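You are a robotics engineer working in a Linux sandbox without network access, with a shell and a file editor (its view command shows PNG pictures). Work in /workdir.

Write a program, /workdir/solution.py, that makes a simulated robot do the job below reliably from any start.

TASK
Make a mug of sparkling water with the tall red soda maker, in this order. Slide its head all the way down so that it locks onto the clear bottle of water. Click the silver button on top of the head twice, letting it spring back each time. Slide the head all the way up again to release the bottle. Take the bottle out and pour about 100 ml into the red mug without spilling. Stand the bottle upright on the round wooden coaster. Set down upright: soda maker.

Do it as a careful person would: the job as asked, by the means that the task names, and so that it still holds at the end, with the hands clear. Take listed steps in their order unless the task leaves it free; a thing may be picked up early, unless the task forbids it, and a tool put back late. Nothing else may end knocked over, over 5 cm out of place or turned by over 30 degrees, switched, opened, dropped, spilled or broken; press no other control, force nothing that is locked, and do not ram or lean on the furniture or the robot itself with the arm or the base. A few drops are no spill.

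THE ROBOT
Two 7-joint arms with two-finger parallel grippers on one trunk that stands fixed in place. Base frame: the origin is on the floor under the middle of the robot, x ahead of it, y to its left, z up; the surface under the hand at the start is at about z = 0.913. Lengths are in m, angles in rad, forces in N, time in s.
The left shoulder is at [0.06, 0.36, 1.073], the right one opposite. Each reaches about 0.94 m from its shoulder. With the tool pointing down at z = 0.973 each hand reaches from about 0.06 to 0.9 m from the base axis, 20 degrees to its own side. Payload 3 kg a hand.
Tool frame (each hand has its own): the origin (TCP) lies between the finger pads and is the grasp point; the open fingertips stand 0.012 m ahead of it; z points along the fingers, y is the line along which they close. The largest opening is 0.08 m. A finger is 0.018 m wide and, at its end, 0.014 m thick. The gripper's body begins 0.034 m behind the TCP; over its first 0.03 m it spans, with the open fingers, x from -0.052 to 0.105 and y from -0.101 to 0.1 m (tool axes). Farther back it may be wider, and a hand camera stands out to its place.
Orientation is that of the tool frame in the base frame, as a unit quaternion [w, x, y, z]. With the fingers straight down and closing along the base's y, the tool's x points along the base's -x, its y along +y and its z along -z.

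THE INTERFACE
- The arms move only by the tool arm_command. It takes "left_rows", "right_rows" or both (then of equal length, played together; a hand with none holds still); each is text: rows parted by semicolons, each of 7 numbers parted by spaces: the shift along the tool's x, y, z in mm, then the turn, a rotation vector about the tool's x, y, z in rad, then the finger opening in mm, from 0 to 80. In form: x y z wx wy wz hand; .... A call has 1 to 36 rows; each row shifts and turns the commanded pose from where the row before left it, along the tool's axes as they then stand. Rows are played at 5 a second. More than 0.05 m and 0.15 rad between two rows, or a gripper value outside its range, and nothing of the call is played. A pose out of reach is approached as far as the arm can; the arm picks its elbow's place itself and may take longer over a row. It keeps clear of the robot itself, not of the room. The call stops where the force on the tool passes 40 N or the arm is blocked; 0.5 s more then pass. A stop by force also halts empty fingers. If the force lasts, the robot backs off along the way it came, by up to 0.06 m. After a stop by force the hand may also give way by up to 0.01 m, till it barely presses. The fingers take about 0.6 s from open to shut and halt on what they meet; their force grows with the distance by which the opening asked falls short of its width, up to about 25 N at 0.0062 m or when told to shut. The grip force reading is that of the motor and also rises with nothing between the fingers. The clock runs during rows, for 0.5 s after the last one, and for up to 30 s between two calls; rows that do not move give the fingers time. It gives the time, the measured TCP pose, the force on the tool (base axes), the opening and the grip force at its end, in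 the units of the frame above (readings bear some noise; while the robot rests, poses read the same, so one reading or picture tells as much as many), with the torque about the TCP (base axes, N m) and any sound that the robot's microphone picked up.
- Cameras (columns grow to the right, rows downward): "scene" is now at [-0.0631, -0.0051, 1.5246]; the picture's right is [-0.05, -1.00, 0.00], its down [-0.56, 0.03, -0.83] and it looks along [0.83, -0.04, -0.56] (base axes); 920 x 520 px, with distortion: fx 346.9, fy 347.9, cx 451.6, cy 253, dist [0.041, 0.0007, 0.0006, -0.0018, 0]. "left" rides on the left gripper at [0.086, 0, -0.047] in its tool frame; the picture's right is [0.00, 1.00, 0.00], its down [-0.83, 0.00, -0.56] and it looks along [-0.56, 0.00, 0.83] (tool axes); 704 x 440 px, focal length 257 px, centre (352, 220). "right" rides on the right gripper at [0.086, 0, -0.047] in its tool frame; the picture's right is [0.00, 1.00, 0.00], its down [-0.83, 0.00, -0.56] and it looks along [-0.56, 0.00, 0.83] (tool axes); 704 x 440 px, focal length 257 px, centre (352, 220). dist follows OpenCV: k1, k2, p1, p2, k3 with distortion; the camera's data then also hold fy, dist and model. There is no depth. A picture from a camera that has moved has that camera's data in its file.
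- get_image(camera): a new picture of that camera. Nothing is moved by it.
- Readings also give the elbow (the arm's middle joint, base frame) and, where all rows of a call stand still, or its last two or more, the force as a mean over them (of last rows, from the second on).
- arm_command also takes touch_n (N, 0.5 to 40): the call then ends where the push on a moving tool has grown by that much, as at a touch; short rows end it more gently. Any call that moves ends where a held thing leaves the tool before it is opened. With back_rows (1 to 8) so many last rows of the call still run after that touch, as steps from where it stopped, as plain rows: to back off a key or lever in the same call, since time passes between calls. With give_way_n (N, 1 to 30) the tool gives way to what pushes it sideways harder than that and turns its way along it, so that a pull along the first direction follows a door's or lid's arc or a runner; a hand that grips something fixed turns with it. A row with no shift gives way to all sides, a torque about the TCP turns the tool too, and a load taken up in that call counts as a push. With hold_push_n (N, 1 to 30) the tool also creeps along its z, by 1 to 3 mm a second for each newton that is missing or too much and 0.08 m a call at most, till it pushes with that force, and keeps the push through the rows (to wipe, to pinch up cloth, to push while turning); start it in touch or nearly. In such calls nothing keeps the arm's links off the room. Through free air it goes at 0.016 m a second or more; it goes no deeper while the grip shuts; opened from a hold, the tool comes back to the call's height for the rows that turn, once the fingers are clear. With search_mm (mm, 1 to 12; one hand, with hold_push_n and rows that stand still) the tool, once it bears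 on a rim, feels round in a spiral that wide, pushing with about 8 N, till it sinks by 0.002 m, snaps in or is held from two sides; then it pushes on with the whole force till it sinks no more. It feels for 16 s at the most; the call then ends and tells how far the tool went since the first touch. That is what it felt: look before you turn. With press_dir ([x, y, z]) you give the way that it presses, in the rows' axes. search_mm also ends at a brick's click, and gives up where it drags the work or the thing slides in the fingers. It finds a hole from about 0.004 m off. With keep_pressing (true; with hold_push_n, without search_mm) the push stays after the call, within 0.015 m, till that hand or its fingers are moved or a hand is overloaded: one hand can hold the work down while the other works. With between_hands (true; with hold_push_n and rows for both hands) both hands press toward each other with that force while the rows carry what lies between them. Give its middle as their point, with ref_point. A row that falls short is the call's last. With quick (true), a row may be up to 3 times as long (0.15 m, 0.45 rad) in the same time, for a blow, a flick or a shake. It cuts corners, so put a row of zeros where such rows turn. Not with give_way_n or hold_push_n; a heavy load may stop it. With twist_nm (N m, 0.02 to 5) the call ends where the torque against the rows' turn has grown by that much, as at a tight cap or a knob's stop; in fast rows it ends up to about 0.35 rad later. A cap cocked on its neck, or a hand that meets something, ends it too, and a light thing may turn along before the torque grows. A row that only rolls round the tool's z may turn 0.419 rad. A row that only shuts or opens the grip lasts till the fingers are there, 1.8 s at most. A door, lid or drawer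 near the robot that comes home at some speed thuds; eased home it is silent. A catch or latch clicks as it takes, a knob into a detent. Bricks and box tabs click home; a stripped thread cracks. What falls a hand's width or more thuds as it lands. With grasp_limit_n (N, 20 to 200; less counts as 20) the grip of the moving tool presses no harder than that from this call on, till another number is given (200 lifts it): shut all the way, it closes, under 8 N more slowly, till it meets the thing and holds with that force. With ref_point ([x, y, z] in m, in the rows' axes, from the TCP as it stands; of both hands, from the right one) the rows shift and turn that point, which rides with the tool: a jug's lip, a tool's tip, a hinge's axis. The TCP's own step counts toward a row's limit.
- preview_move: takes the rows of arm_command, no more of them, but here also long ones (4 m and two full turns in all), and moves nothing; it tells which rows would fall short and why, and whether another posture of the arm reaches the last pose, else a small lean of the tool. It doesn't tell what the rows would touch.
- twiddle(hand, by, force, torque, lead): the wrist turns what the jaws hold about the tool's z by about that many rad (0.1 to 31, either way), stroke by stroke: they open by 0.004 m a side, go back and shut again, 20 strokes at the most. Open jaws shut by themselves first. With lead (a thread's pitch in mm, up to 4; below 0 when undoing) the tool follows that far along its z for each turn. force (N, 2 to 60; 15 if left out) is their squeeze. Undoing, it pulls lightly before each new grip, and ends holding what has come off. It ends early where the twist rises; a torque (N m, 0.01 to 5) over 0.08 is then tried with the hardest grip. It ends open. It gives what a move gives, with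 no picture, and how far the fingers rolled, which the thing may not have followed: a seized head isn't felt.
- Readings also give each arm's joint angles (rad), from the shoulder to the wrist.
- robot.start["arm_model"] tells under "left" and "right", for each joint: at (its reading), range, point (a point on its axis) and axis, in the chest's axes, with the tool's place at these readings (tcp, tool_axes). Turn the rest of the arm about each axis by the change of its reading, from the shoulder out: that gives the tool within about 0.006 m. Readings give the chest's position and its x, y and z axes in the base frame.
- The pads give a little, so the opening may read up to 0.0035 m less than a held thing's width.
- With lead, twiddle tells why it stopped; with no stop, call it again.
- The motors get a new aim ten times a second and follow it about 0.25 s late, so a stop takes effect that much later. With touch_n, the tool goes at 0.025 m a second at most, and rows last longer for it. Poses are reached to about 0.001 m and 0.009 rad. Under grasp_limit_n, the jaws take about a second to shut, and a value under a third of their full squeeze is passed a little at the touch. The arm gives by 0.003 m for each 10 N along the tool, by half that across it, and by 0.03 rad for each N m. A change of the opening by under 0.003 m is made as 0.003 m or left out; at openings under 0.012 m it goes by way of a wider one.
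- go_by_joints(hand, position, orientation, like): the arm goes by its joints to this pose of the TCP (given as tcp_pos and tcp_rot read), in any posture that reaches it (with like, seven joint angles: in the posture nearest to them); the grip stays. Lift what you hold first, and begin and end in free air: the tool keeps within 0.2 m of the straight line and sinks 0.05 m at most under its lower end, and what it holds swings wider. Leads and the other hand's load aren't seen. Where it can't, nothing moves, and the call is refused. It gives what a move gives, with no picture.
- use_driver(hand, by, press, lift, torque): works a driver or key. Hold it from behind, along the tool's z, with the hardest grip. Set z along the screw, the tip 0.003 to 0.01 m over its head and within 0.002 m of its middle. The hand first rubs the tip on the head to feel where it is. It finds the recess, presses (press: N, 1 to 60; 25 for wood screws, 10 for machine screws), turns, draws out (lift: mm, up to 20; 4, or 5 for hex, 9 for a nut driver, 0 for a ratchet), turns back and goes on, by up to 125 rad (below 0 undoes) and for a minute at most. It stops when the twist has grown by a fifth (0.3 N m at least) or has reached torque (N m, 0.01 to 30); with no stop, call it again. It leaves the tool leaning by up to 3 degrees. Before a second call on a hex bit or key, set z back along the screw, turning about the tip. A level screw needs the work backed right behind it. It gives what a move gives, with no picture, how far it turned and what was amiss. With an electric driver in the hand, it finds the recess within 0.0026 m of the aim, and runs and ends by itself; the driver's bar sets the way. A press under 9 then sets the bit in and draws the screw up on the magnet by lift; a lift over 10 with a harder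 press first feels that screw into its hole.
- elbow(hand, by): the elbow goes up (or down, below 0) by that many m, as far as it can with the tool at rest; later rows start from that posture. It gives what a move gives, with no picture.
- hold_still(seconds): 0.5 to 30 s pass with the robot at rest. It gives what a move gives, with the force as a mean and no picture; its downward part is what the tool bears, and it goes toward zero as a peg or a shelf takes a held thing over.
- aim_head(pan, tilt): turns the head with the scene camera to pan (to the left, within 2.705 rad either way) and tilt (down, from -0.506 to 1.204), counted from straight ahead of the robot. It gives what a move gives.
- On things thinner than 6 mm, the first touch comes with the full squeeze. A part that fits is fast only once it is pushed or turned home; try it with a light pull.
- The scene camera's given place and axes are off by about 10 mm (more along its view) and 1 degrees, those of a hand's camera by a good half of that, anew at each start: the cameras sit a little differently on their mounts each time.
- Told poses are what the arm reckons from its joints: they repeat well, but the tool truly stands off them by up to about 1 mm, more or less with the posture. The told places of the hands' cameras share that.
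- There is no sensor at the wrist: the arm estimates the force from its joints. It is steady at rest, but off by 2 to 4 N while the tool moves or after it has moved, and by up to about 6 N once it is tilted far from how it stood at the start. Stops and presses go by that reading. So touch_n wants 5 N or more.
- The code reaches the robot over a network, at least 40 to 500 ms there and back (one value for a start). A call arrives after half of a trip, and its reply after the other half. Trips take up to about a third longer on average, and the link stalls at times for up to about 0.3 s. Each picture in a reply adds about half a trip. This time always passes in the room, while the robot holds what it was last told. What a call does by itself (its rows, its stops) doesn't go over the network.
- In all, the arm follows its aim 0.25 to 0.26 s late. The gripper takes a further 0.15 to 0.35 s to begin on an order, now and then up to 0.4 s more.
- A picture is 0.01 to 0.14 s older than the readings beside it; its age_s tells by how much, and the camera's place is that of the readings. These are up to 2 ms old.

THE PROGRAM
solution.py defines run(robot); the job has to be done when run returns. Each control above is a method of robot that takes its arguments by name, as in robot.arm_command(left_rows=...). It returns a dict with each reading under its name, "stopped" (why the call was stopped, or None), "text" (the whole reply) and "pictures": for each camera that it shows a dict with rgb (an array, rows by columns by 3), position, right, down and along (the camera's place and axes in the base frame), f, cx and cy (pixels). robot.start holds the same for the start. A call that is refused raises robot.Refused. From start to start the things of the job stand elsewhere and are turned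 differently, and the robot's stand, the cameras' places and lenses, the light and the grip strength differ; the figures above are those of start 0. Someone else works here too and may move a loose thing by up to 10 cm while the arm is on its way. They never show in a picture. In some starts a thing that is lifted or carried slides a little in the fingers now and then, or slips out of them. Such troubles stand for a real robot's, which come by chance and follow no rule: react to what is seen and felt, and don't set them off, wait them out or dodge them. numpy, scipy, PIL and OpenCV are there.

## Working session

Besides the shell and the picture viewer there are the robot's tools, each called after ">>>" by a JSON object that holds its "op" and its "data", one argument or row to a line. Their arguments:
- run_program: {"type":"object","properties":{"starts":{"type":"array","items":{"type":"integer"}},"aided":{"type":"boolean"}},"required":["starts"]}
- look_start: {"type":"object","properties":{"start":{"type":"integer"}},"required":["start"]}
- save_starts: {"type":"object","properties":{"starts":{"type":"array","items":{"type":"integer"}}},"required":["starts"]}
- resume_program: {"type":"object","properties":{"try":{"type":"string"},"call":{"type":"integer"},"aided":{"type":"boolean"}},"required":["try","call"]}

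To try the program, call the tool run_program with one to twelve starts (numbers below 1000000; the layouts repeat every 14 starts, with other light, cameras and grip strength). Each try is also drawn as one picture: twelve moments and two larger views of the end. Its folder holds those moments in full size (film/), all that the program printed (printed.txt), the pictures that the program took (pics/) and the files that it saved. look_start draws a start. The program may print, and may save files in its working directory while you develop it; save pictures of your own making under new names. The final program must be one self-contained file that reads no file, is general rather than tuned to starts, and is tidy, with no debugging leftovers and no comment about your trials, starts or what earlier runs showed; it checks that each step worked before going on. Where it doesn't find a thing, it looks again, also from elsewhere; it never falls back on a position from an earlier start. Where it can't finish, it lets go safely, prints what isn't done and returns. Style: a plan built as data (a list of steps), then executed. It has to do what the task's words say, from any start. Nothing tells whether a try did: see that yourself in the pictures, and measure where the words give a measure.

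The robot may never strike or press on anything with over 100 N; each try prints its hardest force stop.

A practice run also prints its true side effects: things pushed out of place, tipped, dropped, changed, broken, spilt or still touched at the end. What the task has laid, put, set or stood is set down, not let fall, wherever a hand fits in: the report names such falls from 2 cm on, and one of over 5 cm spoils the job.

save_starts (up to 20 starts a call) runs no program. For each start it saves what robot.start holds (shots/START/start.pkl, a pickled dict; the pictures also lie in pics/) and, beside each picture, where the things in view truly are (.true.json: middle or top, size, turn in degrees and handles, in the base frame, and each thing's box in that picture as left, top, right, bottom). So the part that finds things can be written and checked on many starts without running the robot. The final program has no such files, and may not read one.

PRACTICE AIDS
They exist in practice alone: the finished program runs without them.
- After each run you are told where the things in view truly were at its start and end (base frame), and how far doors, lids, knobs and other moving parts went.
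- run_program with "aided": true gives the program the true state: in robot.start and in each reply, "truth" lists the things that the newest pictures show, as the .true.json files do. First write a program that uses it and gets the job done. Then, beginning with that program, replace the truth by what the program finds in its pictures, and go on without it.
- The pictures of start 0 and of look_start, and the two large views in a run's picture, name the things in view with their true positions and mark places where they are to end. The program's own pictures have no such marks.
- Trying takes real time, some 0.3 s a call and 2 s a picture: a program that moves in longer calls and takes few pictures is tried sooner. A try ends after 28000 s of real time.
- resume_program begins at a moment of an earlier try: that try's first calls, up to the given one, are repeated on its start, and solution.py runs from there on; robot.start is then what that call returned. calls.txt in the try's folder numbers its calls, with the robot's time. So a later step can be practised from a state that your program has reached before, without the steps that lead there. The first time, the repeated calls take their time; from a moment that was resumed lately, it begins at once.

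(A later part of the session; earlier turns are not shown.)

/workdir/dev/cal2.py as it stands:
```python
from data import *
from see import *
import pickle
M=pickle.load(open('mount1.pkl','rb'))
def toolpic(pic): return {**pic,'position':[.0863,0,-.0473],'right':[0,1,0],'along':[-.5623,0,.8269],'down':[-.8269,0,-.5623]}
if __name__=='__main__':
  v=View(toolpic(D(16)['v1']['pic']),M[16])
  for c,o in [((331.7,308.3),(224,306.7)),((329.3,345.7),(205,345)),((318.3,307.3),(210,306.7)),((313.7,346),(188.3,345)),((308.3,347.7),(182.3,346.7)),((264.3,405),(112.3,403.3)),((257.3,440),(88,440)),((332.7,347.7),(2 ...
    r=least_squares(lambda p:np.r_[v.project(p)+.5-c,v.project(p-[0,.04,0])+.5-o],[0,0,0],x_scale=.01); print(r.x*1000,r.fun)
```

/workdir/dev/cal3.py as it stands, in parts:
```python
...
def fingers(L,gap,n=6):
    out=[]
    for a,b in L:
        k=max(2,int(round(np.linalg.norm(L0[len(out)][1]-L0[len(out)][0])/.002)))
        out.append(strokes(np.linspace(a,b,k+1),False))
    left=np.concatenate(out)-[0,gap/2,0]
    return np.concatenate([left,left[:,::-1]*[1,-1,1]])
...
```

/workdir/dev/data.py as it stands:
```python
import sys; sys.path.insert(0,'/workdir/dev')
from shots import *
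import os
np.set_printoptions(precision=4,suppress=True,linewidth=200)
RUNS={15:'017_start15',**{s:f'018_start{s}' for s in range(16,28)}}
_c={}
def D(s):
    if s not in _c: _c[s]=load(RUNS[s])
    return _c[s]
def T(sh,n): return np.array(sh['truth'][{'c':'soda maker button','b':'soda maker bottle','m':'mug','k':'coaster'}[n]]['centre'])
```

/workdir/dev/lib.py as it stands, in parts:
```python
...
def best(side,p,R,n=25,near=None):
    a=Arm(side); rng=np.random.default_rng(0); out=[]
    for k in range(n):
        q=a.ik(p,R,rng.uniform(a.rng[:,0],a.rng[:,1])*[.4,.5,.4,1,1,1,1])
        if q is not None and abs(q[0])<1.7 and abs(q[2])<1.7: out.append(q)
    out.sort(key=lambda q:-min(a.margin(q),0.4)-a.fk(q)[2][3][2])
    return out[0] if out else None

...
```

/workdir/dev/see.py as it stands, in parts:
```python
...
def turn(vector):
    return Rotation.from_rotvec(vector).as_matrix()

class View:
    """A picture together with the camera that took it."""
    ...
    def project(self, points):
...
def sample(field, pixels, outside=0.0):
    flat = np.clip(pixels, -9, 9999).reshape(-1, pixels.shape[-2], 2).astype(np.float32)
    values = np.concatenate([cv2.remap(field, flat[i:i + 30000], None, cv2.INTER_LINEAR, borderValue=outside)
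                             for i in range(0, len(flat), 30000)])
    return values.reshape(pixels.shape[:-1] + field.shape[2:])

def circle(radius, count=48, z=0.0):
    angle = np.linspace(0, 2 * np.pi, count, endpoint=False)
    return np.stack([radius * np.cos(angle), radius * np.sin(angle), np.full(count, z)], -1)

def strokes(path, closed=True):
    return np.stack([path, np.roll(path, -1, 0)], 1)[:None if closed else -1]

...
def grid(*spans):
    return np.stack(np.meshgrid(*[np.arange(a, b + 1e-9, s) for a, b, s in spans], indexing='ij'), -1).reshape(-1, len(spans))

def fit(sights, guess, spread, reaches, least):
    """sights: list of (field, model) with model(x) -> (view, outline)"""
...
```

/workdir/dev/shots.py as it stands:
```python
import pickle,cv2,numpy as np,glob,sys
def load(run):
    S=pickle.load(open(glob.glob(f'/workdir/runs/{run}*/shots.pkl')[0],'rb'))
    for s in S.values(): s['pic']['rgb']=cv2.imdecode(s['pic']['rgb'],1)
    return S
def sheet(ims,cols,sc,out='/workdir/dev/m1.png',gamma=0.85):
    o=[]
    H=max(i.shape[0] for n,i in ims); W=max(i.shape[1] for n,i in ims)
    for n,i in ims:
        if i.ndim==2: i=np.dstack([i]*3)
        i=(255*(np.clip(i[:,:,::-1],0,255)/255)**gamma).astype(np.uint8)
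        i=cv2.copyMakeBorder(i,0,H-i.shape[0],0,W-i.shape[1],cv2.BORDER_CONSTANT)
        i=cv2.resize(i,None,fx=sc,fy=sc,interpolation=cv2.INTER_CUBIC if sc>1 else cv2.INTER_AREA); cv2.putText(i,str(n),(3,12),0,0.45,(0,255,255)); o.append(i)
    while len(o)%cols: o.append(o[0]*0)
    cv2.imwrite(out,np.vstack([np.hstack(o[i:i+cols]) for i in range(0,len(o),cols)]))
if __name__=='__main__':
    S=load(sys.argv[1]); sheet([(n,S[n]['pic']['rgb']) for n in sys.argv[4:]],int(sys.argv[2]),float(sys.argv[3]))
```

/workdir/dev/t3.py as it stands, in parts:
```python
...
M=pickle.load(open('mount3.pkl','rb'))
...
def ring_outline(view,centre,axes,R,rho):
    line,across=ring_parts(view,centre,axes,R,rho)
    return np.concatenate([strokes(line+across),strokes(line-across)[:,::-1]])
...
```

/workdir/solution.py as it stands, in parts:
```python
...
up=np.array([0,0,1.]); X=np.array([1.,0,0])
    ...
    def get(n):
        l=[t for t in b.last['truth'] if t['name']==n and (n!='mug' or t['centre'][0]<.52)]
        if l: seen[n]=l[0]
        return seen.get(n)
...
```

View /workdir/dev/m1.png

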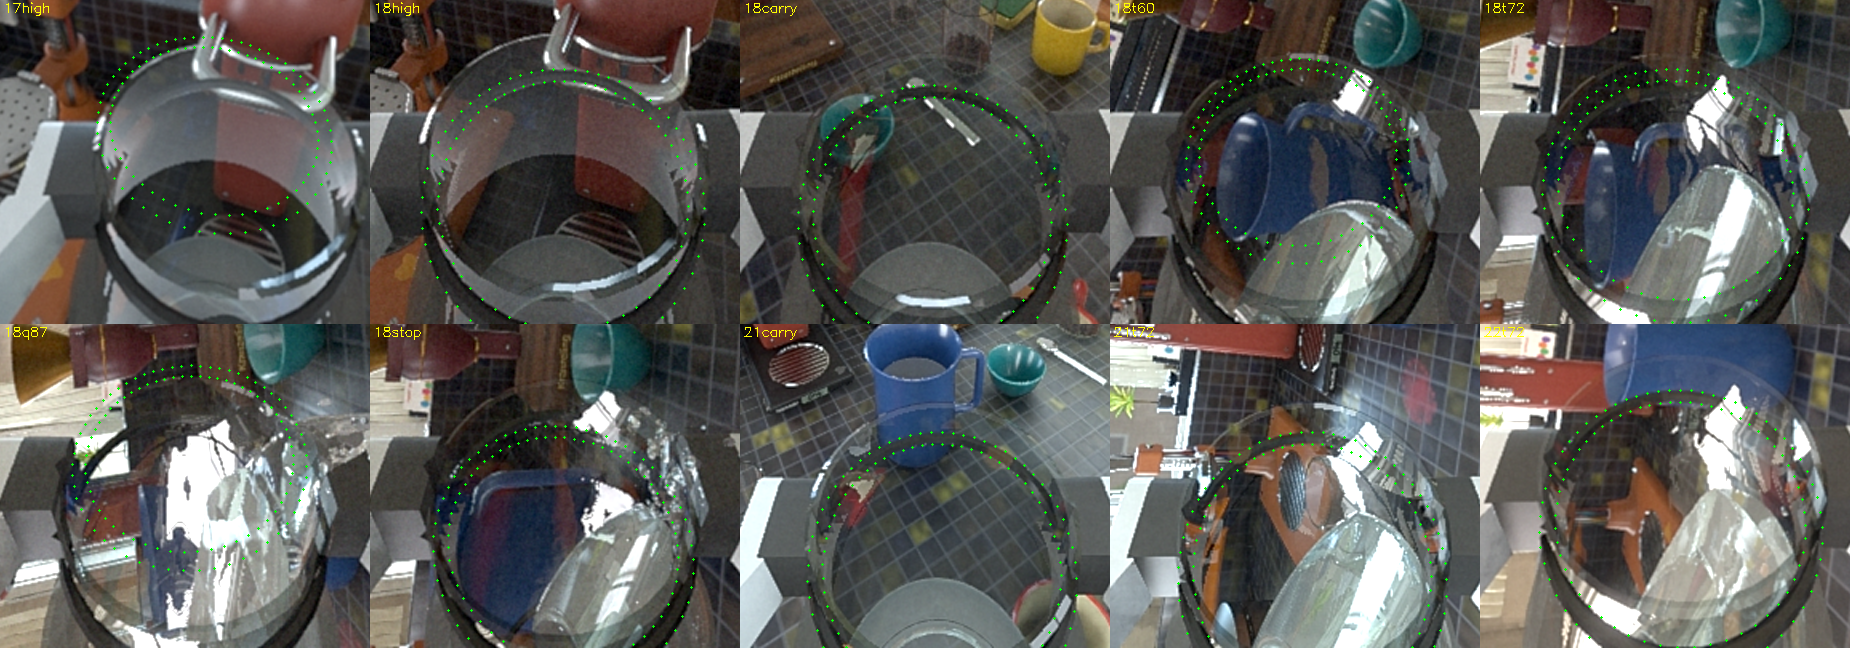

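```bash
cd /workdir/dev; cat > t7.py <<'EOF'
from t3 import *
from cal2 import toolpic
R_,RHO=.0265,.0015
def ring_parts(view,centre,axes,n=90):
    line=centre+circle(R_,n)@axes.T
    across=np.cross(np.roll(line,-1,0)-np.roll(line,1,0),line-view.origin)
    across*=RHO/np.linalg.norm(across,axis=1,keepdims=True)
    return line,across
def ring_score(v,f,centres,axes,W):
    line,across=ring_parts(v,centres.mean(0),axes)
    off=line-centres.mean(0)
    mid=v.project(centres[:,None]+off); step=v.project(line+across)-v.project(line)
    a,a2,b2,b=(sample(f,mid+k*step,np.nan) for k in(-1.4,-.6,.6,1.4))
    n=lambda d:np.minimum(np.linalg.norm(d,axis=-1),.5)
    dark=np.clip(a.max(-1)-a2.max(-1),-.1,.2)+np.clip(b.max(-1)-b2.max(-1),-.1,.2)
    sc=dark+np.sqrt(n(a-a2)*n(b-b2))-.5*n(a2-b2)
    w=np.where(off@(v.origin-centres.mean(0))>0,W,1.)*np.isfinite(sc)
    return (np.nan_to_num(sc)*w).sum(1)/(w.sum(1)+3)
def lf(v): return np.log(cv2.GaussianBlur(v.rgb,(0,0),.8)+8)
UPR=np.array([[0,0,1],[0,-1,0],[1,0,0.]])
def track(v,c0,W=2):
    f=lf(v); best=(-9,)
    pl=c0+grid((-.018,.003,.001),(0,0,.001),(-.008,.016,.001))
    for ty in np.radians([-3,0,3,6]):
      for tz in np.radians([-5,0]):
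        sc=ring_score(v,f,pl,turn([0,ty,tz])@UPR,W)
        if sc.max()>best[0]: best=(sc.max(),pl[sc.argmax()],ty,tz)
    s,c,ty,tz=best
    f1=np.log(cv2.GaussianBlur(v.rgb.max(2),(0,0),.7)+8)
    x,q=fit([(f1,lambda x:(v,ring_outline(v,c+x[:3],turn([0,x[3],x[4]])@UPR,R_,RHO)))],np.array([0,0,0,ty,tz]),np.array([.002,.001,.002,.04,.04]),[3,2],.05)
    return c+x[:3],x[3:],q,s,c
if __name__=='__main__':
  for W in [2]:
   for s in RUNS:
    row=[]
    for n in ['held','high','carry','t60','t72','p75','q83','q87','stop','after','k1','k2']:
        if n not in D(s): continue
        sh=D(s)[n]; v=View(toolpic(sh['pic']),M[s]); t=time.time(); c,w,q,sc,c0=track(v,np.array([-.004,0,.004]),W); t=time.time()-t
        p,R=sh['pose']; b=R.T@(T(sh,'b')-p); ax=turn([0,*w])@X
        e=c-.095*ax-b
        row.append('%d,%d|%.2f|%d%s'%(round(c[0]*1000),round(c[2]*1000),sc,np.linalg.norm(e)*1000,'!' if abs(e[0])>.003 or np.linalg.norm(e)>.008 else ''))
    print(s,'  '.join(row),round(t,2))
EOF
python t7.py
```

```text
15 0,5|0.43|1  0,5|0.38|1  0,4|0.43|2  -1,5|0.43|5  -1,5|0.51|2  0,5|0.49|1  -1,5|0.53|2  0,5|0.45|2  -1,5|0.41|1  -2,5|0.39|3  -1,5|0.43|1 0.34
16 -4,4|0.45|1  -4,4|0.38|1  -4,4|0.54|0  -4,4|0.56|0  -4,4|0.56|0  -4,5|0.51|1  -4,5|0.56|2  -4,5|0.57|1  -4,5|0.52|1  -4,5|0.49|1  -4,5|0.39|1  -4,5|0.43|1 0.35
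17 -2,4|0.37|1  -1,4|0.31|5  -3,4|0.38|1  -3,4|0.53|2  -3,4|0.53|1  -3,4|0.52|1  -3,4|0.51|2  -3,5|0.52|3  -3,5|0.51|2  -6,5|0.37|1  -6,5|0.36|1  -6,5|0.41|0 0.36
18 -3,4|0.45|1  -2,4|0.33|1  -9,4|0.47|1  -9,4|0.36|0  -9,4|0.36|4  -11,4|0.37|7  -9,4|0.42|5  -8,4|0.46|9!  -11,4|0.39|5  -11,4|0.48|4  -15,5|0.45|6  -11,4|0.49|8! 0.28
19 -4,5|0.44|3  -4,4|0.48|1  -4,5|0.46|1  -4,5|0.56|3  -4,5|0.58|2  -4,5|0.57|2  -4,5|0.59|3  -4,5|0.59|4  -4,5|0.53|2  -4,5|0.43|2  -7,5|0.44|2  -7,5|0.55|4 0.2
20 -3,5|0.50|1  -7,14|0.46|6!  -10,15|0.44|3  -10,16|0.45|7  -9,15|0.50|1  -9,15|0.54|1  -9,15|0.57|1  -9,15|0.57|2  -9,15|0.53|1  -12,16|0.42|2  -13,16|0.45|2  -12,15|0.52|2 0.32
21 -4,3|0.36|8!  -3,2|0.23|6  -3,3|0.48|0  -3,3|0.45|0  -3,2|0.45|3  -3,3|0.45|5  -3,3|0.44|5  -4,3|0.44|10!  -4,3|0.42|7  -3,3|0.43|3  -2,3|0.50|1  -3,3|0.47|1 0.27
22 -3,3|0.38|1  -2,3|0.33|0  -2,3|0.36|1  -3,3|0.47|2  -3,3|0.50|1  -3,3|0.55|1  -3,3|0.55|2  -3,3|0.56|1  -3,3|0.52|1  -3,3|0.40|1  -3,3|0.41|1  -2,3|0.38|1 0.27
23 -4,4|0.46|0  -2,4|0.46|2  -4,4|0.38|1  -3,4|0.49|0  -3,4|0.53|1  -3,4|0.50|0  -3,4|0.53|2  -3,4|0.53|2  -2,4|0.49|3  -3,4|0.39|0  -3,4|0.42|0  -3,4|0.50|1 0.2
24 -3,5|0.46|1  -3,5|0.40|2  -3,5|0.54|1  -3,5|0.54|2  -3,5|0.52|1  -3,5|0.52|1  -3,5|0.54|2  -4,5|0.55|3  -3,5|0.52|1  -3,5|0.48|2  -3,5|0.42|1  -3,5|0.50|2 0.31
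25 -3,6|0.49|1  -1,5|0.45|3  -2,6|0.55|0  -2,6|0.50|3  -2,6|0.56|2  -2,6|0.58|0  -2,6|0.61|1  -2,6|0.60|3  -2,6|0.56|0  -5,6|0.52|0  -5,6|0.49|1  -5,6|0.53|2 0.25
26 -4,4|0.48|0  -12,5|0.41|7!  -17,5|0.45|8!  -10,4|0.44|8!  -15,6|0.42|2  -15,6|0.46|2  -15,6|0.47|3  -20,8|0.43|14!  -18,6|0.39|14!  -20,7|0.46|1  -20,6|0.43|1  -20,6|0.49|0 0.24
27 -4,4|0.38|1  -3,4|0.34|1  -8,4|0.37|1  -8,4|0.41|2  -8,4|0.47|3  -8,4|0.49|2  -8,4|0.53|2  -8,4|0.53|3  -8,4|0.51|4  -8,4|0.37|2  -8,4|0.31|1  -8,4|0.43|1 0.29
```

```bash
cd /workdir/dev; cat > t8.py <<'EOF'
from data import *
from see import *
import pickle,time
M=pickle.load(open('mount3.pkl','rb')); L,Xs=pickle.load(open('mount2.pkl','rb'))
def rim(v,c):
    r,g,b=v.rgb.transpose(2,0,1); o=strokes(circle(.038,60))
    x,q=fit([(1.3*g-r,lambda x:(v,o+x))],c,np.array([.005,.005,.002]),[8,4,2.5],4); return x,q
def unwrap(v,c,az,zs,r=.038):
    a0=np.arctan2(*(c-v.origin)[1::-1]); a=a0+az
    P=c+np.stack(np.broadcast_arrays(r*np.cos(a)[None],r*np.sin(a)[None],zs[:,None]),-1)
    # hidden where the ray meets the rim plane outside the opening
    k=(c[2]-v.origin[2])/(P[...,2]-v.origin[2]); hit=v.origin+(P-v.origin)*k[...,None]
    return sample(v.rgb,v.project(P)),np.linalg.norm((hit-c)[...,:2],axis=-1)<.0375
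if __name__=='__main__':
  ims=[]
  for s in [16,19,21,23,26,27]:
    for n in ['t72','p75','q81.5','q83','p84.5','q84.5','q86','q87','stop']:
        sh=D(s)[n]; v=View(sh['pic'],M[s]); c=T(sh,'m'); c[2]=1.008; c[:2]+=Xs[s][6:]
        x,q=rim(v,c); im,ok=unwrap(v,x,np.radians(np.arange(70,-70,-.7)),np.arange(0,-.1,-.0005))
        im=im*1.4; im[~ok]*=.5; im[::20,:6]=(0,255,0); im[::20,-6:]=(0,255,0); ims.append((f'{s}{n} {q:.1f}',im))
  sheet(ims,9,1)
EOF
python t8.py
```

```text
(no output)
```

View /workdir/dev/m1.png

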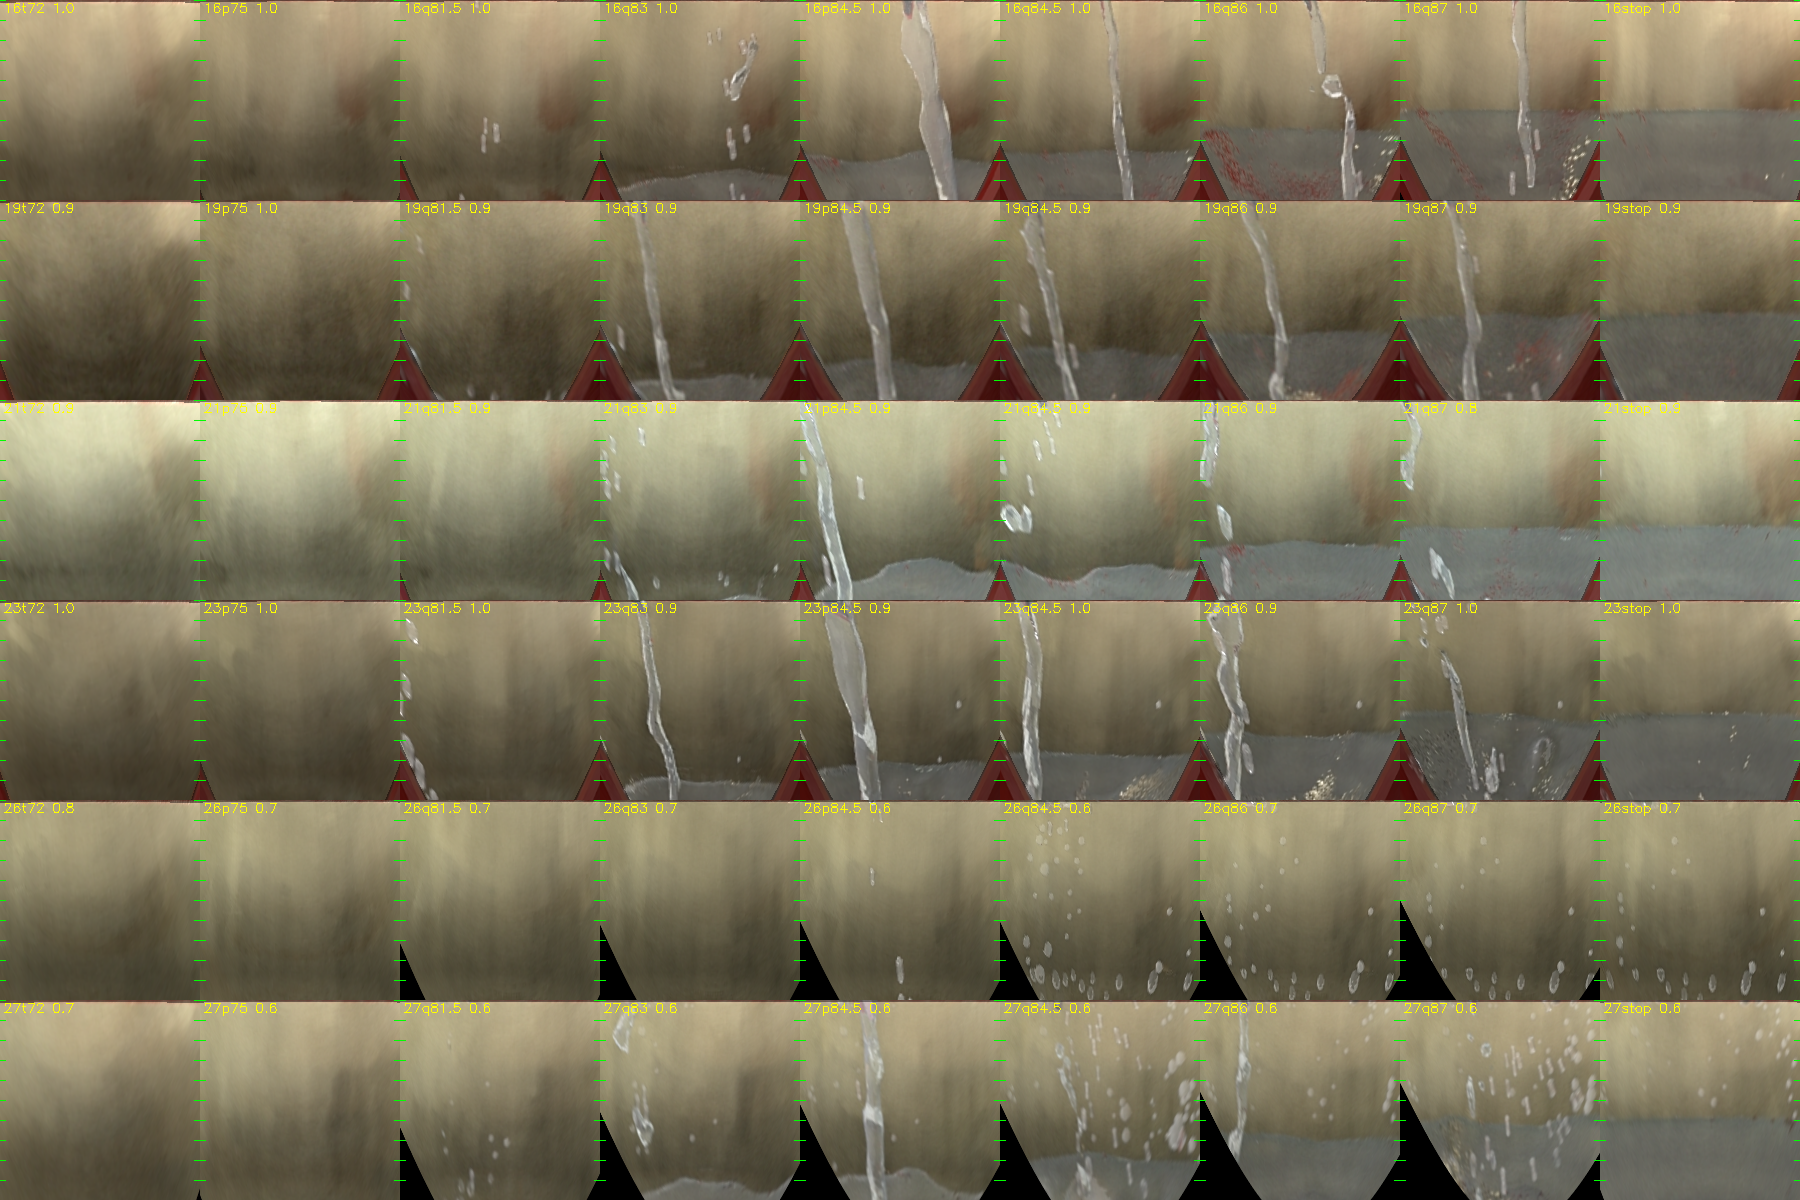

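```bash
cd /workdir/dev; cat > t9.py <<'EOF'
from t8 import *
def level(v,c):
    zs=np.arange(-.02,-.1,-.0005)
    im,ok=unwrap(v,c,np.radians(np.arange(45,-45,-1.5)),zs)
    l=np.log(im+4); y=(l[...,0]+l[...,1])/2-l[...,2]
    prof=np.median(y,1); k=6
    st=np.array([prof[i-k:i].mean()-prof[i:i+k].mean() if k<=i<=len(zs)-k else 0 for i in range(len(zs))])
    return -(zs[st.argmax()]+.00025)*1000,st.max()
def bottle_level(v,c,r=.039):
    zs=np.arange(.13,.02,-.0005); az=np.radians(np.arange(35,-35,-2)); a=np.arctan2(*(c-v.origin)[1::-1])+az
    P=c+np.stack(np.broadcast_arrays(r*np.cos(a)[None],r*np.sin(a)[None],zs[:,None]),-1)
    im=sample(v.rgb,v.project(P)); g=np.median(np.log(im[...,1]+8),1); k=5
    st=np.array([g[i:i+k].mean()-g[i-k:i].mean() if k<=i<=len(zs)-k else 0 for i in range(len(zs))])
    return zs[st.argmax()]*1000,st.max(),im
if __name__=='__main__':
  ims=[]
  for s in RUNS:
    row=[]
    for n in ['p75','q81.5','p83','q83','p84.5','q84.5','p86','q86','p87','q87','stop']:
        if n not in D(s): continue
        sh=D(s)[n]; v=View(sh['pic'],M[s]); c=T(sh,'m'); c[2]=1.008; c[:2]+=Xs[s][6:]
        x,q=rim(v,c); d,st=level(v,x); row.append('%.1f(%.2f)'%(d,st))
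    b=[]
    for n in ['g110','g40','b100','b40']:
        if n not in D(s): continue
        sh=D(s)[n]; v=View(sh['pic'],M[s]); h,st,im=bottle_level(v,T(sh,'b')-.11*UP); b.append('%.1f'%h); ims.append((s,cv2.resize(im,None,fx=2,fy=1)*1.5))
    print(s,' '.join(row),'| bottle',b)
  sheet(ims,24,1)
EOF
python t9.py
```

```text
15 50.3(0.01) 51.8(0.01) 70.8(0.01) 87.3(0.01) 28.8(0.01) 96.8(0.05) 86.8(0.17) 80.8(0.19) 79.3(0.17) | bottle ['86.0', '87.0', '75.5']
16 88.3(0.01) 62.3(0.01) 92.8(0.03) 86.3(0.17) 78.8(0.16) 75.3(0.17) 70.8(0.14) 64.3(0.14) 62.3(0.13) 54.8(0.14) 54.8(0.13) | bottle ['88.5', '90.0', '55.0', '56.0']
17 22.8(0.01) 23.8(0.01) 27.3(0.01) 87.3(0.01) 94.3(0.14) 82.8(0.20) 80.8(0.19) 73.8(0.17) 69.8(0.17) 64.8(0.16) 64.3(0.14) | bottle ['85.5', '87.0', '62.5', '63.0']
18 90.8(0.02) 87.3(0.03) 87.3(0.02) 92.3(0.12) 90.3(0.13) 82.3(0.17) 74.3(0.17) 69.8(0.17) 65.8(0.16) 60.3(0.15) 60.8(0.10) | bottle ['86.0', '86.5', '59.0', '59.5']
19 87.8(0.01) 96.3(0.03) 94.3(0.04) 88.3(0.17) 80.8(0.15) 74.3(0.17) 71.8(0.19) 65.8(0.17) 60.3(0.16) 57.3(0.15) 56.3(0.16) | bottle ['89.0', '91.5', '61.0', '60.5']
20 90.8(0.02) 89.3(0.03) 88.3(0.03) 94.8(0.20) 85.3(0.17) 80.3(0.20) 75.3(0.19) 67.8(0.19) 65.3(0.20) 60.3(0.19) 58.8(0.18) | bottle ['87.5', '89.0', '59.5', '60.5']
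21 95.3(0.01) 92.8(0.01) 93.8(0.01) 91.3(0.02) 80.8(0.18) 83.8(0.17) 75.8(0.19) 71.8(0.18) 67.8(0.17) 63.8(0.16) 62.8(0.15) | bottle ['86.5', '86.5', '62.0', '63.5']
22 96.8(0.01) 89.3(0.01) 23.3(0.01) 96.8(0.12) 90.3(0.14) 81.3(0.18) 75.8(0.17) 70.3(0.17) 67.8(0.16) 62.3(0.16) 61.3(0.14) | bottle ['85.5', '86.5', '60.0', '61.0']
23 87.8(0.02) 88.3(0.01) 96.3(0.01) 89.8(0.17) 80.8(0.19) 76.8(0.19) 72.3(0.20) 67.8(0.20) 61.8(0.18) 56.3(0.16) 56.3(0.16) | bottle ['85.5', '86.5', '55.5', '57.0']
24 94.8(0.01) 93.3(0.02) 93.8(0.01) 96.8(0.04) 95.8(0.13) 79.8(0.17) 78.8(0.17) 71.8(0.17) 68.8(0.16) 62.3(0.15) 61.3(0.14) | bottle ['87.5', '88.5', '62.0', '63.0']
25 89.3(0.03) 87.3(0.03) 69.8(0.01) 87.3(0.02) 95.8(0.17) 82.8(0.18) 79.3(0.20) 74.8(0.18) 71.3(0.20) 64.8(0.19) 64.3(0.19) | bottle ['87.0', '88.5', '64.5', '65.5']
26 79.3(0.02) 87.8(0.01) 60.3(0.01) 60.8(0.01) 61.8(0.01) 87.8(0.02) 86.8(0.01) 87.8(0.01) 85.8(0.01) 87.8(0.01) 58.3(0.01) | bottle ['85.0', '86.0', '86.0', '87.0']
27 94.8(0.01) 88.8(0.01) 88.3(0.02) 90.3(0.17) 86.8(0.16) 77.8(0.17) 75.3(0.19) 68.3(0.17) 64.8(0.17) 61.3(0.13) 58.8(0.15) | bottle ['89.5', '91.0', '61.5', '63.0']
```

```bash
mkdir -p /workdir/src; cd /workdir/src; cat > main.py <<'EOF'
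"""Make a mug of sparkling water with the soda maker.

The left hand does the work. The scene camera finds things roughly; the hand camera, calibrated on
its own fingers, finds them exactly, watches the bottle in the grip and reads the level in the mug.
Lengths are in metres and angles in degrees.
"""
import copy
from functools import cached_property

import cv2
import numpy as np
from scipy.optimize import least_squares
from scipy.spatial.transform import Rotation

X, Y, UP = np.eye(3)
TABLE = 0.913

# The robot.
SHOULDER = np.array([0.06, 0.36, 1.073])
WRIST_LENGTH = 0.207
FINGER_HALF_WIDTH = 0.009
OPEN, SHUT = 80, 0
CAMERA_PLACE = np.array([0.0863, 0.0, -0.0473])
CAMERA_AXES = np.array([[0, 1, 0], [-0.8269, 0, -0.5623], [-0.5623, 0, 0.8269]]).T
FINGER_EDGES = np.array([                       # of the shut left finger in the tool frame
    [[11.47, -7.95, -4.50], [11.37, -8.00, 7.51]],
    [[11.30, -13.04, 7.52], [11.25, -13.12, -4.76]],
    [[11.51, -14.87, -7.20], [12.77, -23.02, -21.53]],
    [[12.86, -23.59, -23.21], [12.85, -23.61, -29.03]],
    [[-4.49, -6.67, -6.39], [9.35, -6.67, -6.40]],
    [[-6.88, -11.92, -15.60], [-6.22, -7.20, -7.33]],
    [[9.83, -8.59, 10.21], [9.50, -12.09, 10.50]]]) / 1000

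# The soda maker; its parts are measured from the top of the button with the head up.
BUTTON_TOP = TABLE + 0.388
BUTTON_RADIUS, BUTTON_WALL = 0.018, 0.0066
HEAD_TRAVEL = 0.083
HANDLE_REACH, HANDLE_DROP, HANDLE_RADIUS = 0.072, 0.033, 0.005
SEAT_HEIGHT = 0.020

# The bottle: ten-sided, with a metal ring round its neck.
RING_HEIGHT, RING_RADIUS, RING_WIRE = 0.2053, 0.0265, 0.0015
LIP_ABOVE_RING, NECK_RADIUS = 0.0147, 0.025
FLAT_YAW = 18
FLATS_GAP = (0.046, 0.0506)                     # the opening when two flats of the neck are held
GRIP = np.array([-0.0035, 0.0, 0.004])          # the ring's middle in the tool frame
CARRY_HIGH, CARRY_LOW = TABLE + 0.415, TABLE + 0.335

# The mug and the coaster.
MUG_RIM, MUG_RADIUS, MUG_DEPTH = TABLE + 0.095, 0.038, 0.089
COASTER_TOP, COASTER_RADIUS = TABLE + 0.006, 0.048

# Pouring.
WANTED_ML, ENOUGH_ML = 100, 92
FIRST_TILT, LAST_TILT, TILT_STEP, REST_TILT = 80, 94, 2.0, 5.0
ML_PER_DEGREE = 33
POUR_LEAN = 12


class Failure(Exception):
    """A step did not work."""


class Dropped(Failure):
    """The bottle has left the fingers."""


# ---------------------------------------------------------------- geometry

def turn(axis, degrees):
    return Rotation.from_rotvec(np.radians(degrees) * np.asarray(axis, float)).as_matrix()


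def tool(yaw, pitch=0.0):
    """Orientation with the fingers pointing along yaw, pitch below level, and the camera on top."""
    return turn(UP, yaw) @ turn(Y, pitch) @ np.column_stack([UP, -Y, X])


def at_height(point, z):
    return np.array([point[0], point[1], z])


def apart(a, b):
    """Horizontal distance."""
    return np.linalg.norm((a - b)[..., :2], axis=-1)


def bearing(point, origin=SHOULDER):
    return np.degrees(np.arctan2(point[1] - origin[1], point[0] - origin[0]))


def heading(point, least=27):
    """A yaw for a level hand at this point that keeps the wrist 0.38 m or more from the shoulder."""
    far = apart(point, SHOULDER)
    cosine = (far ** 2 + WRIST_LENGTH ** 2 - 0.38 ** 2) / (2 * far * WRIST_LENGTH)
    return bearing(point) + max(np.degrees(np.arccos(np.clip(cosine, -1, 1))), least)


def grid(*spans):
    """All points whose coordinates are each a number or run through a (first, last, step) span."""
    ticks = [np.arange(s[0], s[1] + 1e-9, s[2]) if isinstance(s, tuple) else [s] for s in spans]
    return np.stack(np.meshgrid(*ticks, indexing='ij'), -1).reshape(-1, len(spans))


def around(point, reach, step):
    return point + grid((-reach, reach, step), (-reach, reach, step), 0.0)


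def arc(radius, middle, half, count):
    angle = np.radians(middle + np.linspace(-half, half, count))
    return radius * np.stack([np.cos(angle), np.sin(angle), np.zeros(count)], -1)


def circle(radius, count, z=0.0):
    return arc(radius, 0, 180, count + 1)[1:] + z * UP


def disc(radius, z=0.0):
    return np.concatenate([circle(radius, 12, z), circle(radius / 2, 6, z)])


def strokes(path):
    """The short straight pieces of a path."""
    return np.stack([path[:-1], path[1:]], 1)


# ---------------------------------------------------------------- pictures

def ramp(value, low, high):
    return np.clip((value - low) / (high - low), 0, 1)


class View:
    """A picture with the camera that took it; error is the camera's shift and turn on its mount."""

    def __init__(self, picture, error=np.zeros(6)):
        self.told = np.array(picture['position']), np.column_stack([picture[k] for k in ('right', 'down', 'along')])
        self.focal = np.array([picture['f'], picture.get('fy', picture['f'])])
        self.centre = np.array([picture['cx'], picture['cy']]) - 0.5
        self.dist = picture.get('dist')
        self.rgb = np.asarray(picture['rgb'], np.float32)
        self.mount(error)

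    def mount(self, error):
        place, axes = self.told
        self.origin = place + axes @ error[:3]
        self.axes = axes @ Rotation.from_rotvec(error[3:]).as_matrix()
        return self

    @cached_property
    def tool_pose(self):
        """Where the tool stood, for a picture of the hand camera."""
        orientation = self.told[1] @ CAMERA_AXES.T
        return self.told[0] - orientation @ CAMERA_PLACE, orientation

    def project(self, points):
        local = (points - self.origin) @ self.axes
        depth = np.maximum(local[..., 2], 1e-3)
        x, y = local[..., 0] / depth, local[..., 1] / depth
        if self.dist is not None:
            k1, k2, p1, p2, k3 = self.dist
            r2 = np.minimum(x * x + y * y, 4.0)
            gain = 1 + r2 * (k1 + r2 * (k2 + r2 * k3))
            x, y = (x * gain + 2 * p1 * x * y + p2 * (r2 + 2 * x * x),
                    y * gain + 2 * p2 * x * y + p1 * (r2 + 2 * y * y))
        return np.stack([x, y], -1) * self.focal + self.centre

    @cached_property
    def log(self):
        return np.log(cv2.GaussianBlur(self.rgb, (0, 0), 0.7) + 6)

    @cached_property
    def colours(self):
        """For each colour that matters, how well each pixel fits it, from 0 to 1."""
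        r, g, b = self.log.transpose(2, 0, 1)
        warm, yellow = r - g, g - b
        red = ramp(warm, 0.28, 0.48) * ramp(0.62 * warm - yellow, -0.07, 0.07)
        tan = ramp(warm, 0.06, 0.16) * ramp(warm, 0.55, 0.42) * ramp(yellow, 0.14, 0.26) * ramp(yellow, 0.85, 0.7)
        cream = ramp(warm, -0.15, -0.05) * ramp(warm, 0.42, 0.3) * ramp(yellow, 0.04, 0.14) * ramp(yellow, 0.8, 0.6)
        plain = ramp(np.hypot(warm, yellow), 0.4, 0.22)
        return {'red': red, 'not red': 1 - red, 'tan': tan, 'not tan': 1 - tan, 'cream': cream,
                'red or cream': np.maximum(red, cream), 'plain': plain, 'silver': plain * ramp(g, 3.8, 4.4)}


def sample(field, pixels, outside=np.nan):
    """Values of a picture-sized array at a table of pixels."""
    pixels = np.clip(pixels, -9, 9999).astype(np.float32)
    return np.concatenate([cv2.remap(field, pixels[i:i + 30000], None, cv2.INTER_LINEAR, borderValue=(outside,) * 3)
                           for i in range(0, len(pixels), 30000)])


def match(view, pattern, put):
    """How well a pattern of coloured points fits, for each of the ways in which put lays it out."""
    return np.prod([sample(view.colours[name], view.project(put(points)), 0.0).mean(1)
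                    for name, points in pattern], 0)


def search(view, pattern, places, least):
    """The place at which the pattern fits best, or None where it fits nowhere."""
    score = match(view, pattern, lambda points: places[:, None] + points)
    if score.max() < least:
        return None
    return places[(score >= 0.95 * score.max()) & (apart(places, places[score.argmax()]) < 0.03)].mean(0)


def across(view, outline):
    """Unit directions in the picture from the left to the right of each stroke."""
    ends = view.project(outline)
    along = ends[:, 1] - ends[:, 0]
    return along[:, ::-1] * [-1, 1] / (np.linalg.norm(along, axis=1, keepdims=True) + 1e-9)


def find_edges(view, outline, field, reach):
    """Where the field falls most steeply across each stroke: the pixels, the directions, the falls."""
    middle, normal = view.project(outline.mean(1)), across(view, outline)
    shifts = np.arange(-reach - 1.0, reach + 1.1, 0.5)
    lines = middle[:, None] + shifts[:, None] * normal[:, None]
    along = normal[:, None, ::-1] * [1, -1]
    profile = np.mean([sample(field, lines + side * along) for side in (-1, 0, 1)], 0)
    fall = np.nan_to_num(profile[:, :-3] - profile[:, 3:])
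    best = fall[:, 1:-1].argmax(1) + 1
    before, peak, after = (fall[np.arange(len(fall)), best + k] for k in (-1, 0, 1))
    fine = np.clip(0.5 * (after - before) / np.maximum(2 * peak - before - after, 1e-6), -0.5, 0.5)
    return middle + (shifts[best] + 0.75 + 0.5 * fine)[:, None] * normal, normal, peak


def fit(model, fields, guess, spread, reaches, least):
    """Adjust the parameters until the (view, outline) pairs of the model lie on edges of the fields.

    Returns the parameters and the share of the strokes that lie on an edge.
    """
    guess, spread = np.array(guess, float), np.array(spread, float)

    def misfit(x):
        return np.concatenate([((view.project(outline.mean(1)) - pixels) * normal).sum(1)[fall > least]
                               for (view, outline), (pixels, normal, fall) in zip(model(x), edges)])

    best = guess
    for reach in reaches:
        edges = [find_edges(*sight, field, reach) for sight, field in zip(model(best), fields)]
        best = least_squares(lambda x: np.concatenate([misfit(x), (x - guess) / spread]), best, loss='cauchy',
                             f_scale=max(0.5, reach / 4), x_scale=spread, max_nfev=12).x
    return best, np.sum(np.abs(misfit(best)) < 1.2) / sum(len(fall) for _, _, fall in edges)


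# ---------------------------------------------------------------- finding things

HEAD = [('silver', disc(0.012)), ('red', circle(0.027, 16, -0.007))]
MAKER = HEAD + [('red', grid(0.05, (-0.025, 0.025, 0.01), (-0.27, -0.09, 0.03))),
                ('not red', grid(0.05, (-0.06, 0.06, 0.12), (-0.27, 0.0, 0.03))),
                ('not red', grid(0.0, (-0.02, 0.02, 0.02), (-0.39, -0.35, 0.01)))]
COLUMN_TOP = [('red', grid((0.055, 0.073, 0.003), (-0.034, 0.034, 0.002), 0.008)),
              ('not red', grid((0.064, 0.076, 0.003), (0.040, 0.056, 0.002), 0.008)),
              ('not red', grid((0.064, 0.076, 0.003), (-0.056, -0.040, 0.002), 0.008))]
MUG = [('cream', disc(0.028)), ('red', circle(0.040, 24)), ('red or cream', disc(0.02, -0.08)),
       ('not red', circle(0.062, 20))]
COASTER = [('tan', disc(0.040)), ('tan', circle(0.041, 20)), ('not tan', circle(0.057, 20))]

# For the scene camera: a pattern, the places to try and the least score.
IN_SCENE = {'soda maker': (MAKER, grid((0.5, 1.1, 0.008), (-0.6, 0.6, 0.005), BUTTON_TOP), 0.25),
            'mug': (MUG, grid((0.15, 0.65, 0.005), (-0.6, 0.6, 0.005), MUG_RIM), 0.2),
            'coaster': (COASTER, grid((0.15, 0.65, 0.005), (-0.6, 0.6, 0.005), COASTER_TOP), 0.75)}
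HEAD_AIMS = [(0.0, 0.65), (0.35, 0.8), (-0.35, 0.8), (0.0, 0.45)]


def finger_outline(view, gap):
    position, orientation = view.tool_pose
    left = np.concatenate([strokes(np.linspace(a, b, 1 + max(2, round(np.linalg.norm(b - a) / 0.002))))
                           for a, b in FINGER_EDGES]) - gap / 2 * Y
    return position + np.concatenate([left, left[:, ::-1] * [1, -1, 1]]) @ orientation.T


def camera_error(views, gaps):
    """How the hand camera sits on its mount, from where it sees the white fingers, or None."""
    outlines = [finger_outline(view, gap) for view, gap in zip(views, gaps)]
    fields = [np.sqrt(view.rgb.min(2)) for view in views]
    shifts = grid((-0.0195, 0.0195, 0.0015), (-0.0195, 0.0195, 0.0015), (-0.024, 0.024, 0.002))
    score = 0
    for view, outline, field in zip(views, outlines, fields):
        pixels, step = view.project(outline.mean(1) - (shifts @ view.axes.T)[:, None]), 3 * across(view, outline)
        score += np.clip(np.nan_to_num(sample(field, pixels - step) - sample(field, pixels + step)), -2, 3).sum(1)
    error, share = fit(lambda x: [(copy.copy(view).mount(x), outline) for view, outline in zip(views, outlines)],
                       fields, [*shifts[score.argmax()], 0, 0, 0], [0.01] * 3 + [0.003] * 3, (5, 3, 2), 0.6)
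    return error if share > 0.5 else None


def pale_on_red(view):
    return 1.45 * view.rgb[..., 1] - view.rgb[..., 0]


def find_button(view, near, reach):
    """The middle of the button's top, within reach of near and at about its height, or None."""
    rough = search(view, HEAD, around(near, reach, 0.002), 0.4)
    if rough is None:
        return None
    away = bearing(rough, view.origin)
    outline = np.concatenate([strokes(arc(BUTTON_RADIUS, away, 85, 20)),
                              strokes(arc(BUTTON_RADIUS, away + 180, 85, 20) - BUTTON_WALL * UP)])
    top, share = fit(lambda x: [(view, outline + x)], [pale_on_red(view)], rough, [0.01, 0.01, 0.003], (7, 4, 2.5), 4)
    return top if share > 0.5 else None


def find_maker_yaw(view, button):
    """The direction from the button to the column behind it, or None."""
    yaws = np.arange(-60, 60.1, 0.5)
    turns = np.array([turn(UP, yaw).T for yaw in yaws])
    score = match(view, COLUMN_TOP, lambda points: button + points @ turns)
    return yaws[score >= 0.9 * score.max()].mean() if score.max() > 0.3 else None


def find_mug(view, near, reach):
    """The middle of the mug's rim, or None."""
    rough = search(view, MUG, around(at_height(near, MUG_RIM), reach, 0.002), 0.15)
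    if rough is None:
        return None
    outline = strokes(arc(MUG_RADIUS, 0, 180, 61))
    rim, share = fit(lambda x: [(view, outline + x)], [pale_on_red(view)], rough, [0.01, 0.01, 0.002], (8, 4, 2.5), 4)
    return rim if share > 0.4 else None


def water_in_mug(view, rim):
    """Millilitres in the mug, from where grey water meets the cream wall on the far side."""
    depths = np.arange(0.006, MUG_DEPTH + 0.006, 0.0005)
    wall = rim + arc(MUG_RADIUS, bearing(rim, view.origin), 55, 45) - depths[:, None, None] * UP
    yellow = sample(view.log, view.project(wall)) @ [0.5, 0.5, -1.0]
    profile = np.median(yellow[:, np.isfinite(yellow).all(0)], axis=1)
    step = np.convolve(profile, np.repeat([-1 / 6, 1 / 6], 6), 'valid')
    if not step.max() > 0.06:
        return 0.0
    depth = depths[step.argmax() + 5] + 0.00025
    return max(0.0, 1e6 * np.pi * MUG_RADIUS ** 2 * (MUG_DEPTH - depth))


def find_coaster(view, near, side):
    """The middle of the coaster from its far edge (side 0) or its near edge (side 180), or None."""
    middle = bearing(near, view.origin) + side
    pattern = [('tan', arc(COASTER_RADIUS - 0.004, middle, 65, 24)),
               ('not tan', arc(COASTER_RADIUS + (0.011 if side else 0.005), middle, 65, 24))]
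    rough = search(view, pattern, around(at_height(near, COASTER_TOP), 0.046, 0.002), 0.4)
    if rough is None:
        return None
    outline = strokes(arc(COASTER_RADIUS, middle, 80, 33) + (TABLE - COASTER_TOP if side else 0) * UP)
    field = view.rgb[..., 0] - view.rgb[..., 2]
    top, share = fit(lambda x: [(view, outline + x)], [field], rough, [0.01, 0.01, 1e-4], (5, 2.5), 4)
    return top if share > 0.45 else None


def ring_scores(view, places, axes):
    """How much the picture looks like the neck ring, with these axes, at each of the places."""
    middle = places.mean(0)
    spokes = circle(RING_RADIUS, 90) @ axes.T
    line = middle + spokes
    wire = np.cross(np.roll(line, -1, 0) - np.roll(line, 1, 0), line - view.origin)
    wire *= RING_WIRE / np.linalg.norm(wire, axis=1, keepdims=True)
    pixels, step = view.project(places[:, None] + spokes), view.project(line + wire) - view.project(line)
    out_a, in_a, in_b, out_b = (sample(view.log, pixels + k * step) for k in (-1.4, -0.6, 0.6, 1.4))

    def differ(a, b):
        return np.minimum(np.linalg.norm(a - b, axis=-1), 0.5)

    def darker(a, b):
        return np.clip(b.max(-1) - a.max(-1), -0.1, 0.2)

    score = (darker(in_a, out_a) + darker(in_b, out_b) + np.sqrt(differ(in_a, out_a) * differ(in_b, out_b))
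             - 0.5 * differ(in_a, in_b))
    weight = np.where(spokes @ (view.origin - middle) > 0, 2.0, 1.0) * np.isfinite(score)
    return (np.nan_to_num(score) * weight).sum(1) / (weight.sum(1) + 3)


def find_standing_ring(view, near, reach, rise=0.001):
    """The middle of the neck ring of the bottle standing upright, or None."""
    places = near + grid((-reach, reach, 0.001), (-reach, reach, 0.001), (-rise, rise, 0.001))
    score = ring_scores(view, places, np.eye(3))
    return places[score >= 0.97 * score.max()].mean(0) if score.max() > 0.3 else None


def find_held_ring(view):
    """The middle of the neck ring in the tool frame, or None."""
    position, orientation = view.tool_pose
    holds = GRIP + grid((-0.018, 0.003, 0.001), 0.0, (-0.008, 0.016, 0.001))
    score = np.max([ring_scores(view, position + holds @ orientation.T,
                                orientation @ turn(Y, pitch) @ turn(UP, sag) @ tool(0))
                    for pitch in (-3, 0, 3, 6) for sag in (-5, 0)], 0)
    return holds[score.argmax()] if score.max() > 0.2 else None
EOF
cd /workdir/dev; cat > t10.py <<'EOF'
import sys; sys.path.insert(0,'/workdir/src')
from data import *
from main import *
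import pickle,time
L,Xs=pickle.load(open('mount2.pkl','rb'))
f=lambda a,b:'None' if a is None else ','.join('%.0f'%v for v in (a-b)*1000)
for s in RUNS:
    S=D(s); t0=time.time(); row=[]
    e=camera_error([View(S[n]['pic']) for n in('v1','v2')],[S[n]['gap'] for n in('v1','v2')])
    V=lambda n:View(S[n]['pic'],e)
    sc=View(S['scene']['pic']); rough={k:search(sc,*IN_SCENE[k]) for k in IN_SCENE}
    c=np.array(S['v1']['truth']['soda maker button']['handles'][0])
    b1=find_button(V('v1'),rough['soda maker'],.16); b2=find_button(V('v2'),at_height(b1,BUTTON_TOP),.02); b3=find_button(V('v3'),b2-HEAD_TRAVEL*UP,.02); b4=find_button(V('v4'),b2,.02)
    row+=['btn',f(b1,c),f(b2,c),f(b3,c-.083*UP),f(b4,c),'yaw %.1f %.1f'%(find_maker_yaw(V('v2'),b2),find_maker_yaw(V('v4'),b4))]
    m=at_height(T(S['t60'],'m'),1.008); m[:2]+=Xs[s][6:]
    m1=find_mug(V('t60'),rough['mug'],.13); m2=find_mug(V('t72'),m1,.02); m3=find_mug(V('stop'),m2,.02)
    row+=['mug',f(m1,m),f(m3,m),'ml %.0f %.0f'%(water_in_mug(V('t72'),m2),water_in_mug(V('stop'),m3))]
    k=at_height(T(S['k2'],'k'),.919)
    row+=['cst',f(find_coaster(V('k2'),rough['coaster'],0),k)]
    if 'b100' in S: row+=[f(find_coaster(V('b100'),k,180),k)]
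    row+=['ring']
    for n,r in [('g110',.02),('g15',.012),('open',.02)]:
        if n in S: tr=T(S[n],'b')+.0953*UP; row.append(f(find_standing_ring(V(n),tr+[.004,-.003,0],r),tr))
    row+=['held']+[f(find_held_ring(V(n)),GRIP) for n in('held','carry','k2')]
    print(s,' '.join(row),round(time.time()-t0))
EOF
python t10.py
```

```text
Traceback (most recent call last):
  File "/workdir/dev/t10.py", line 17, in <module>
    row+=['mug',f(m1,m),f(m3,m),'ml %.0f %.0f'%(water_in_mug(V('t72'),m2),water_in_mug(V('stop'),m3))]
                                                                          ~~~~~~~~~~~~^^^^^^^^^^^^^^
  File "/workdir/src/main.py", line 324, in water_in_mug
    wall = rim + arc(MUG_RADIUS, bearing(rim, view.origin), 55, 45) - depths[:, None, None] * UP
                                 ~~~~~~~^^^^^^^^^^^^^^^^^^
  File "/workdir/src/main.py", line 89, in bearing
    return np.degrees(np.arctan2(point[1] - origin[1], point[0] - origin[0]))
                                 ~~~~~^^^
TypeError: 'NoneType' object is not subscriptable
```

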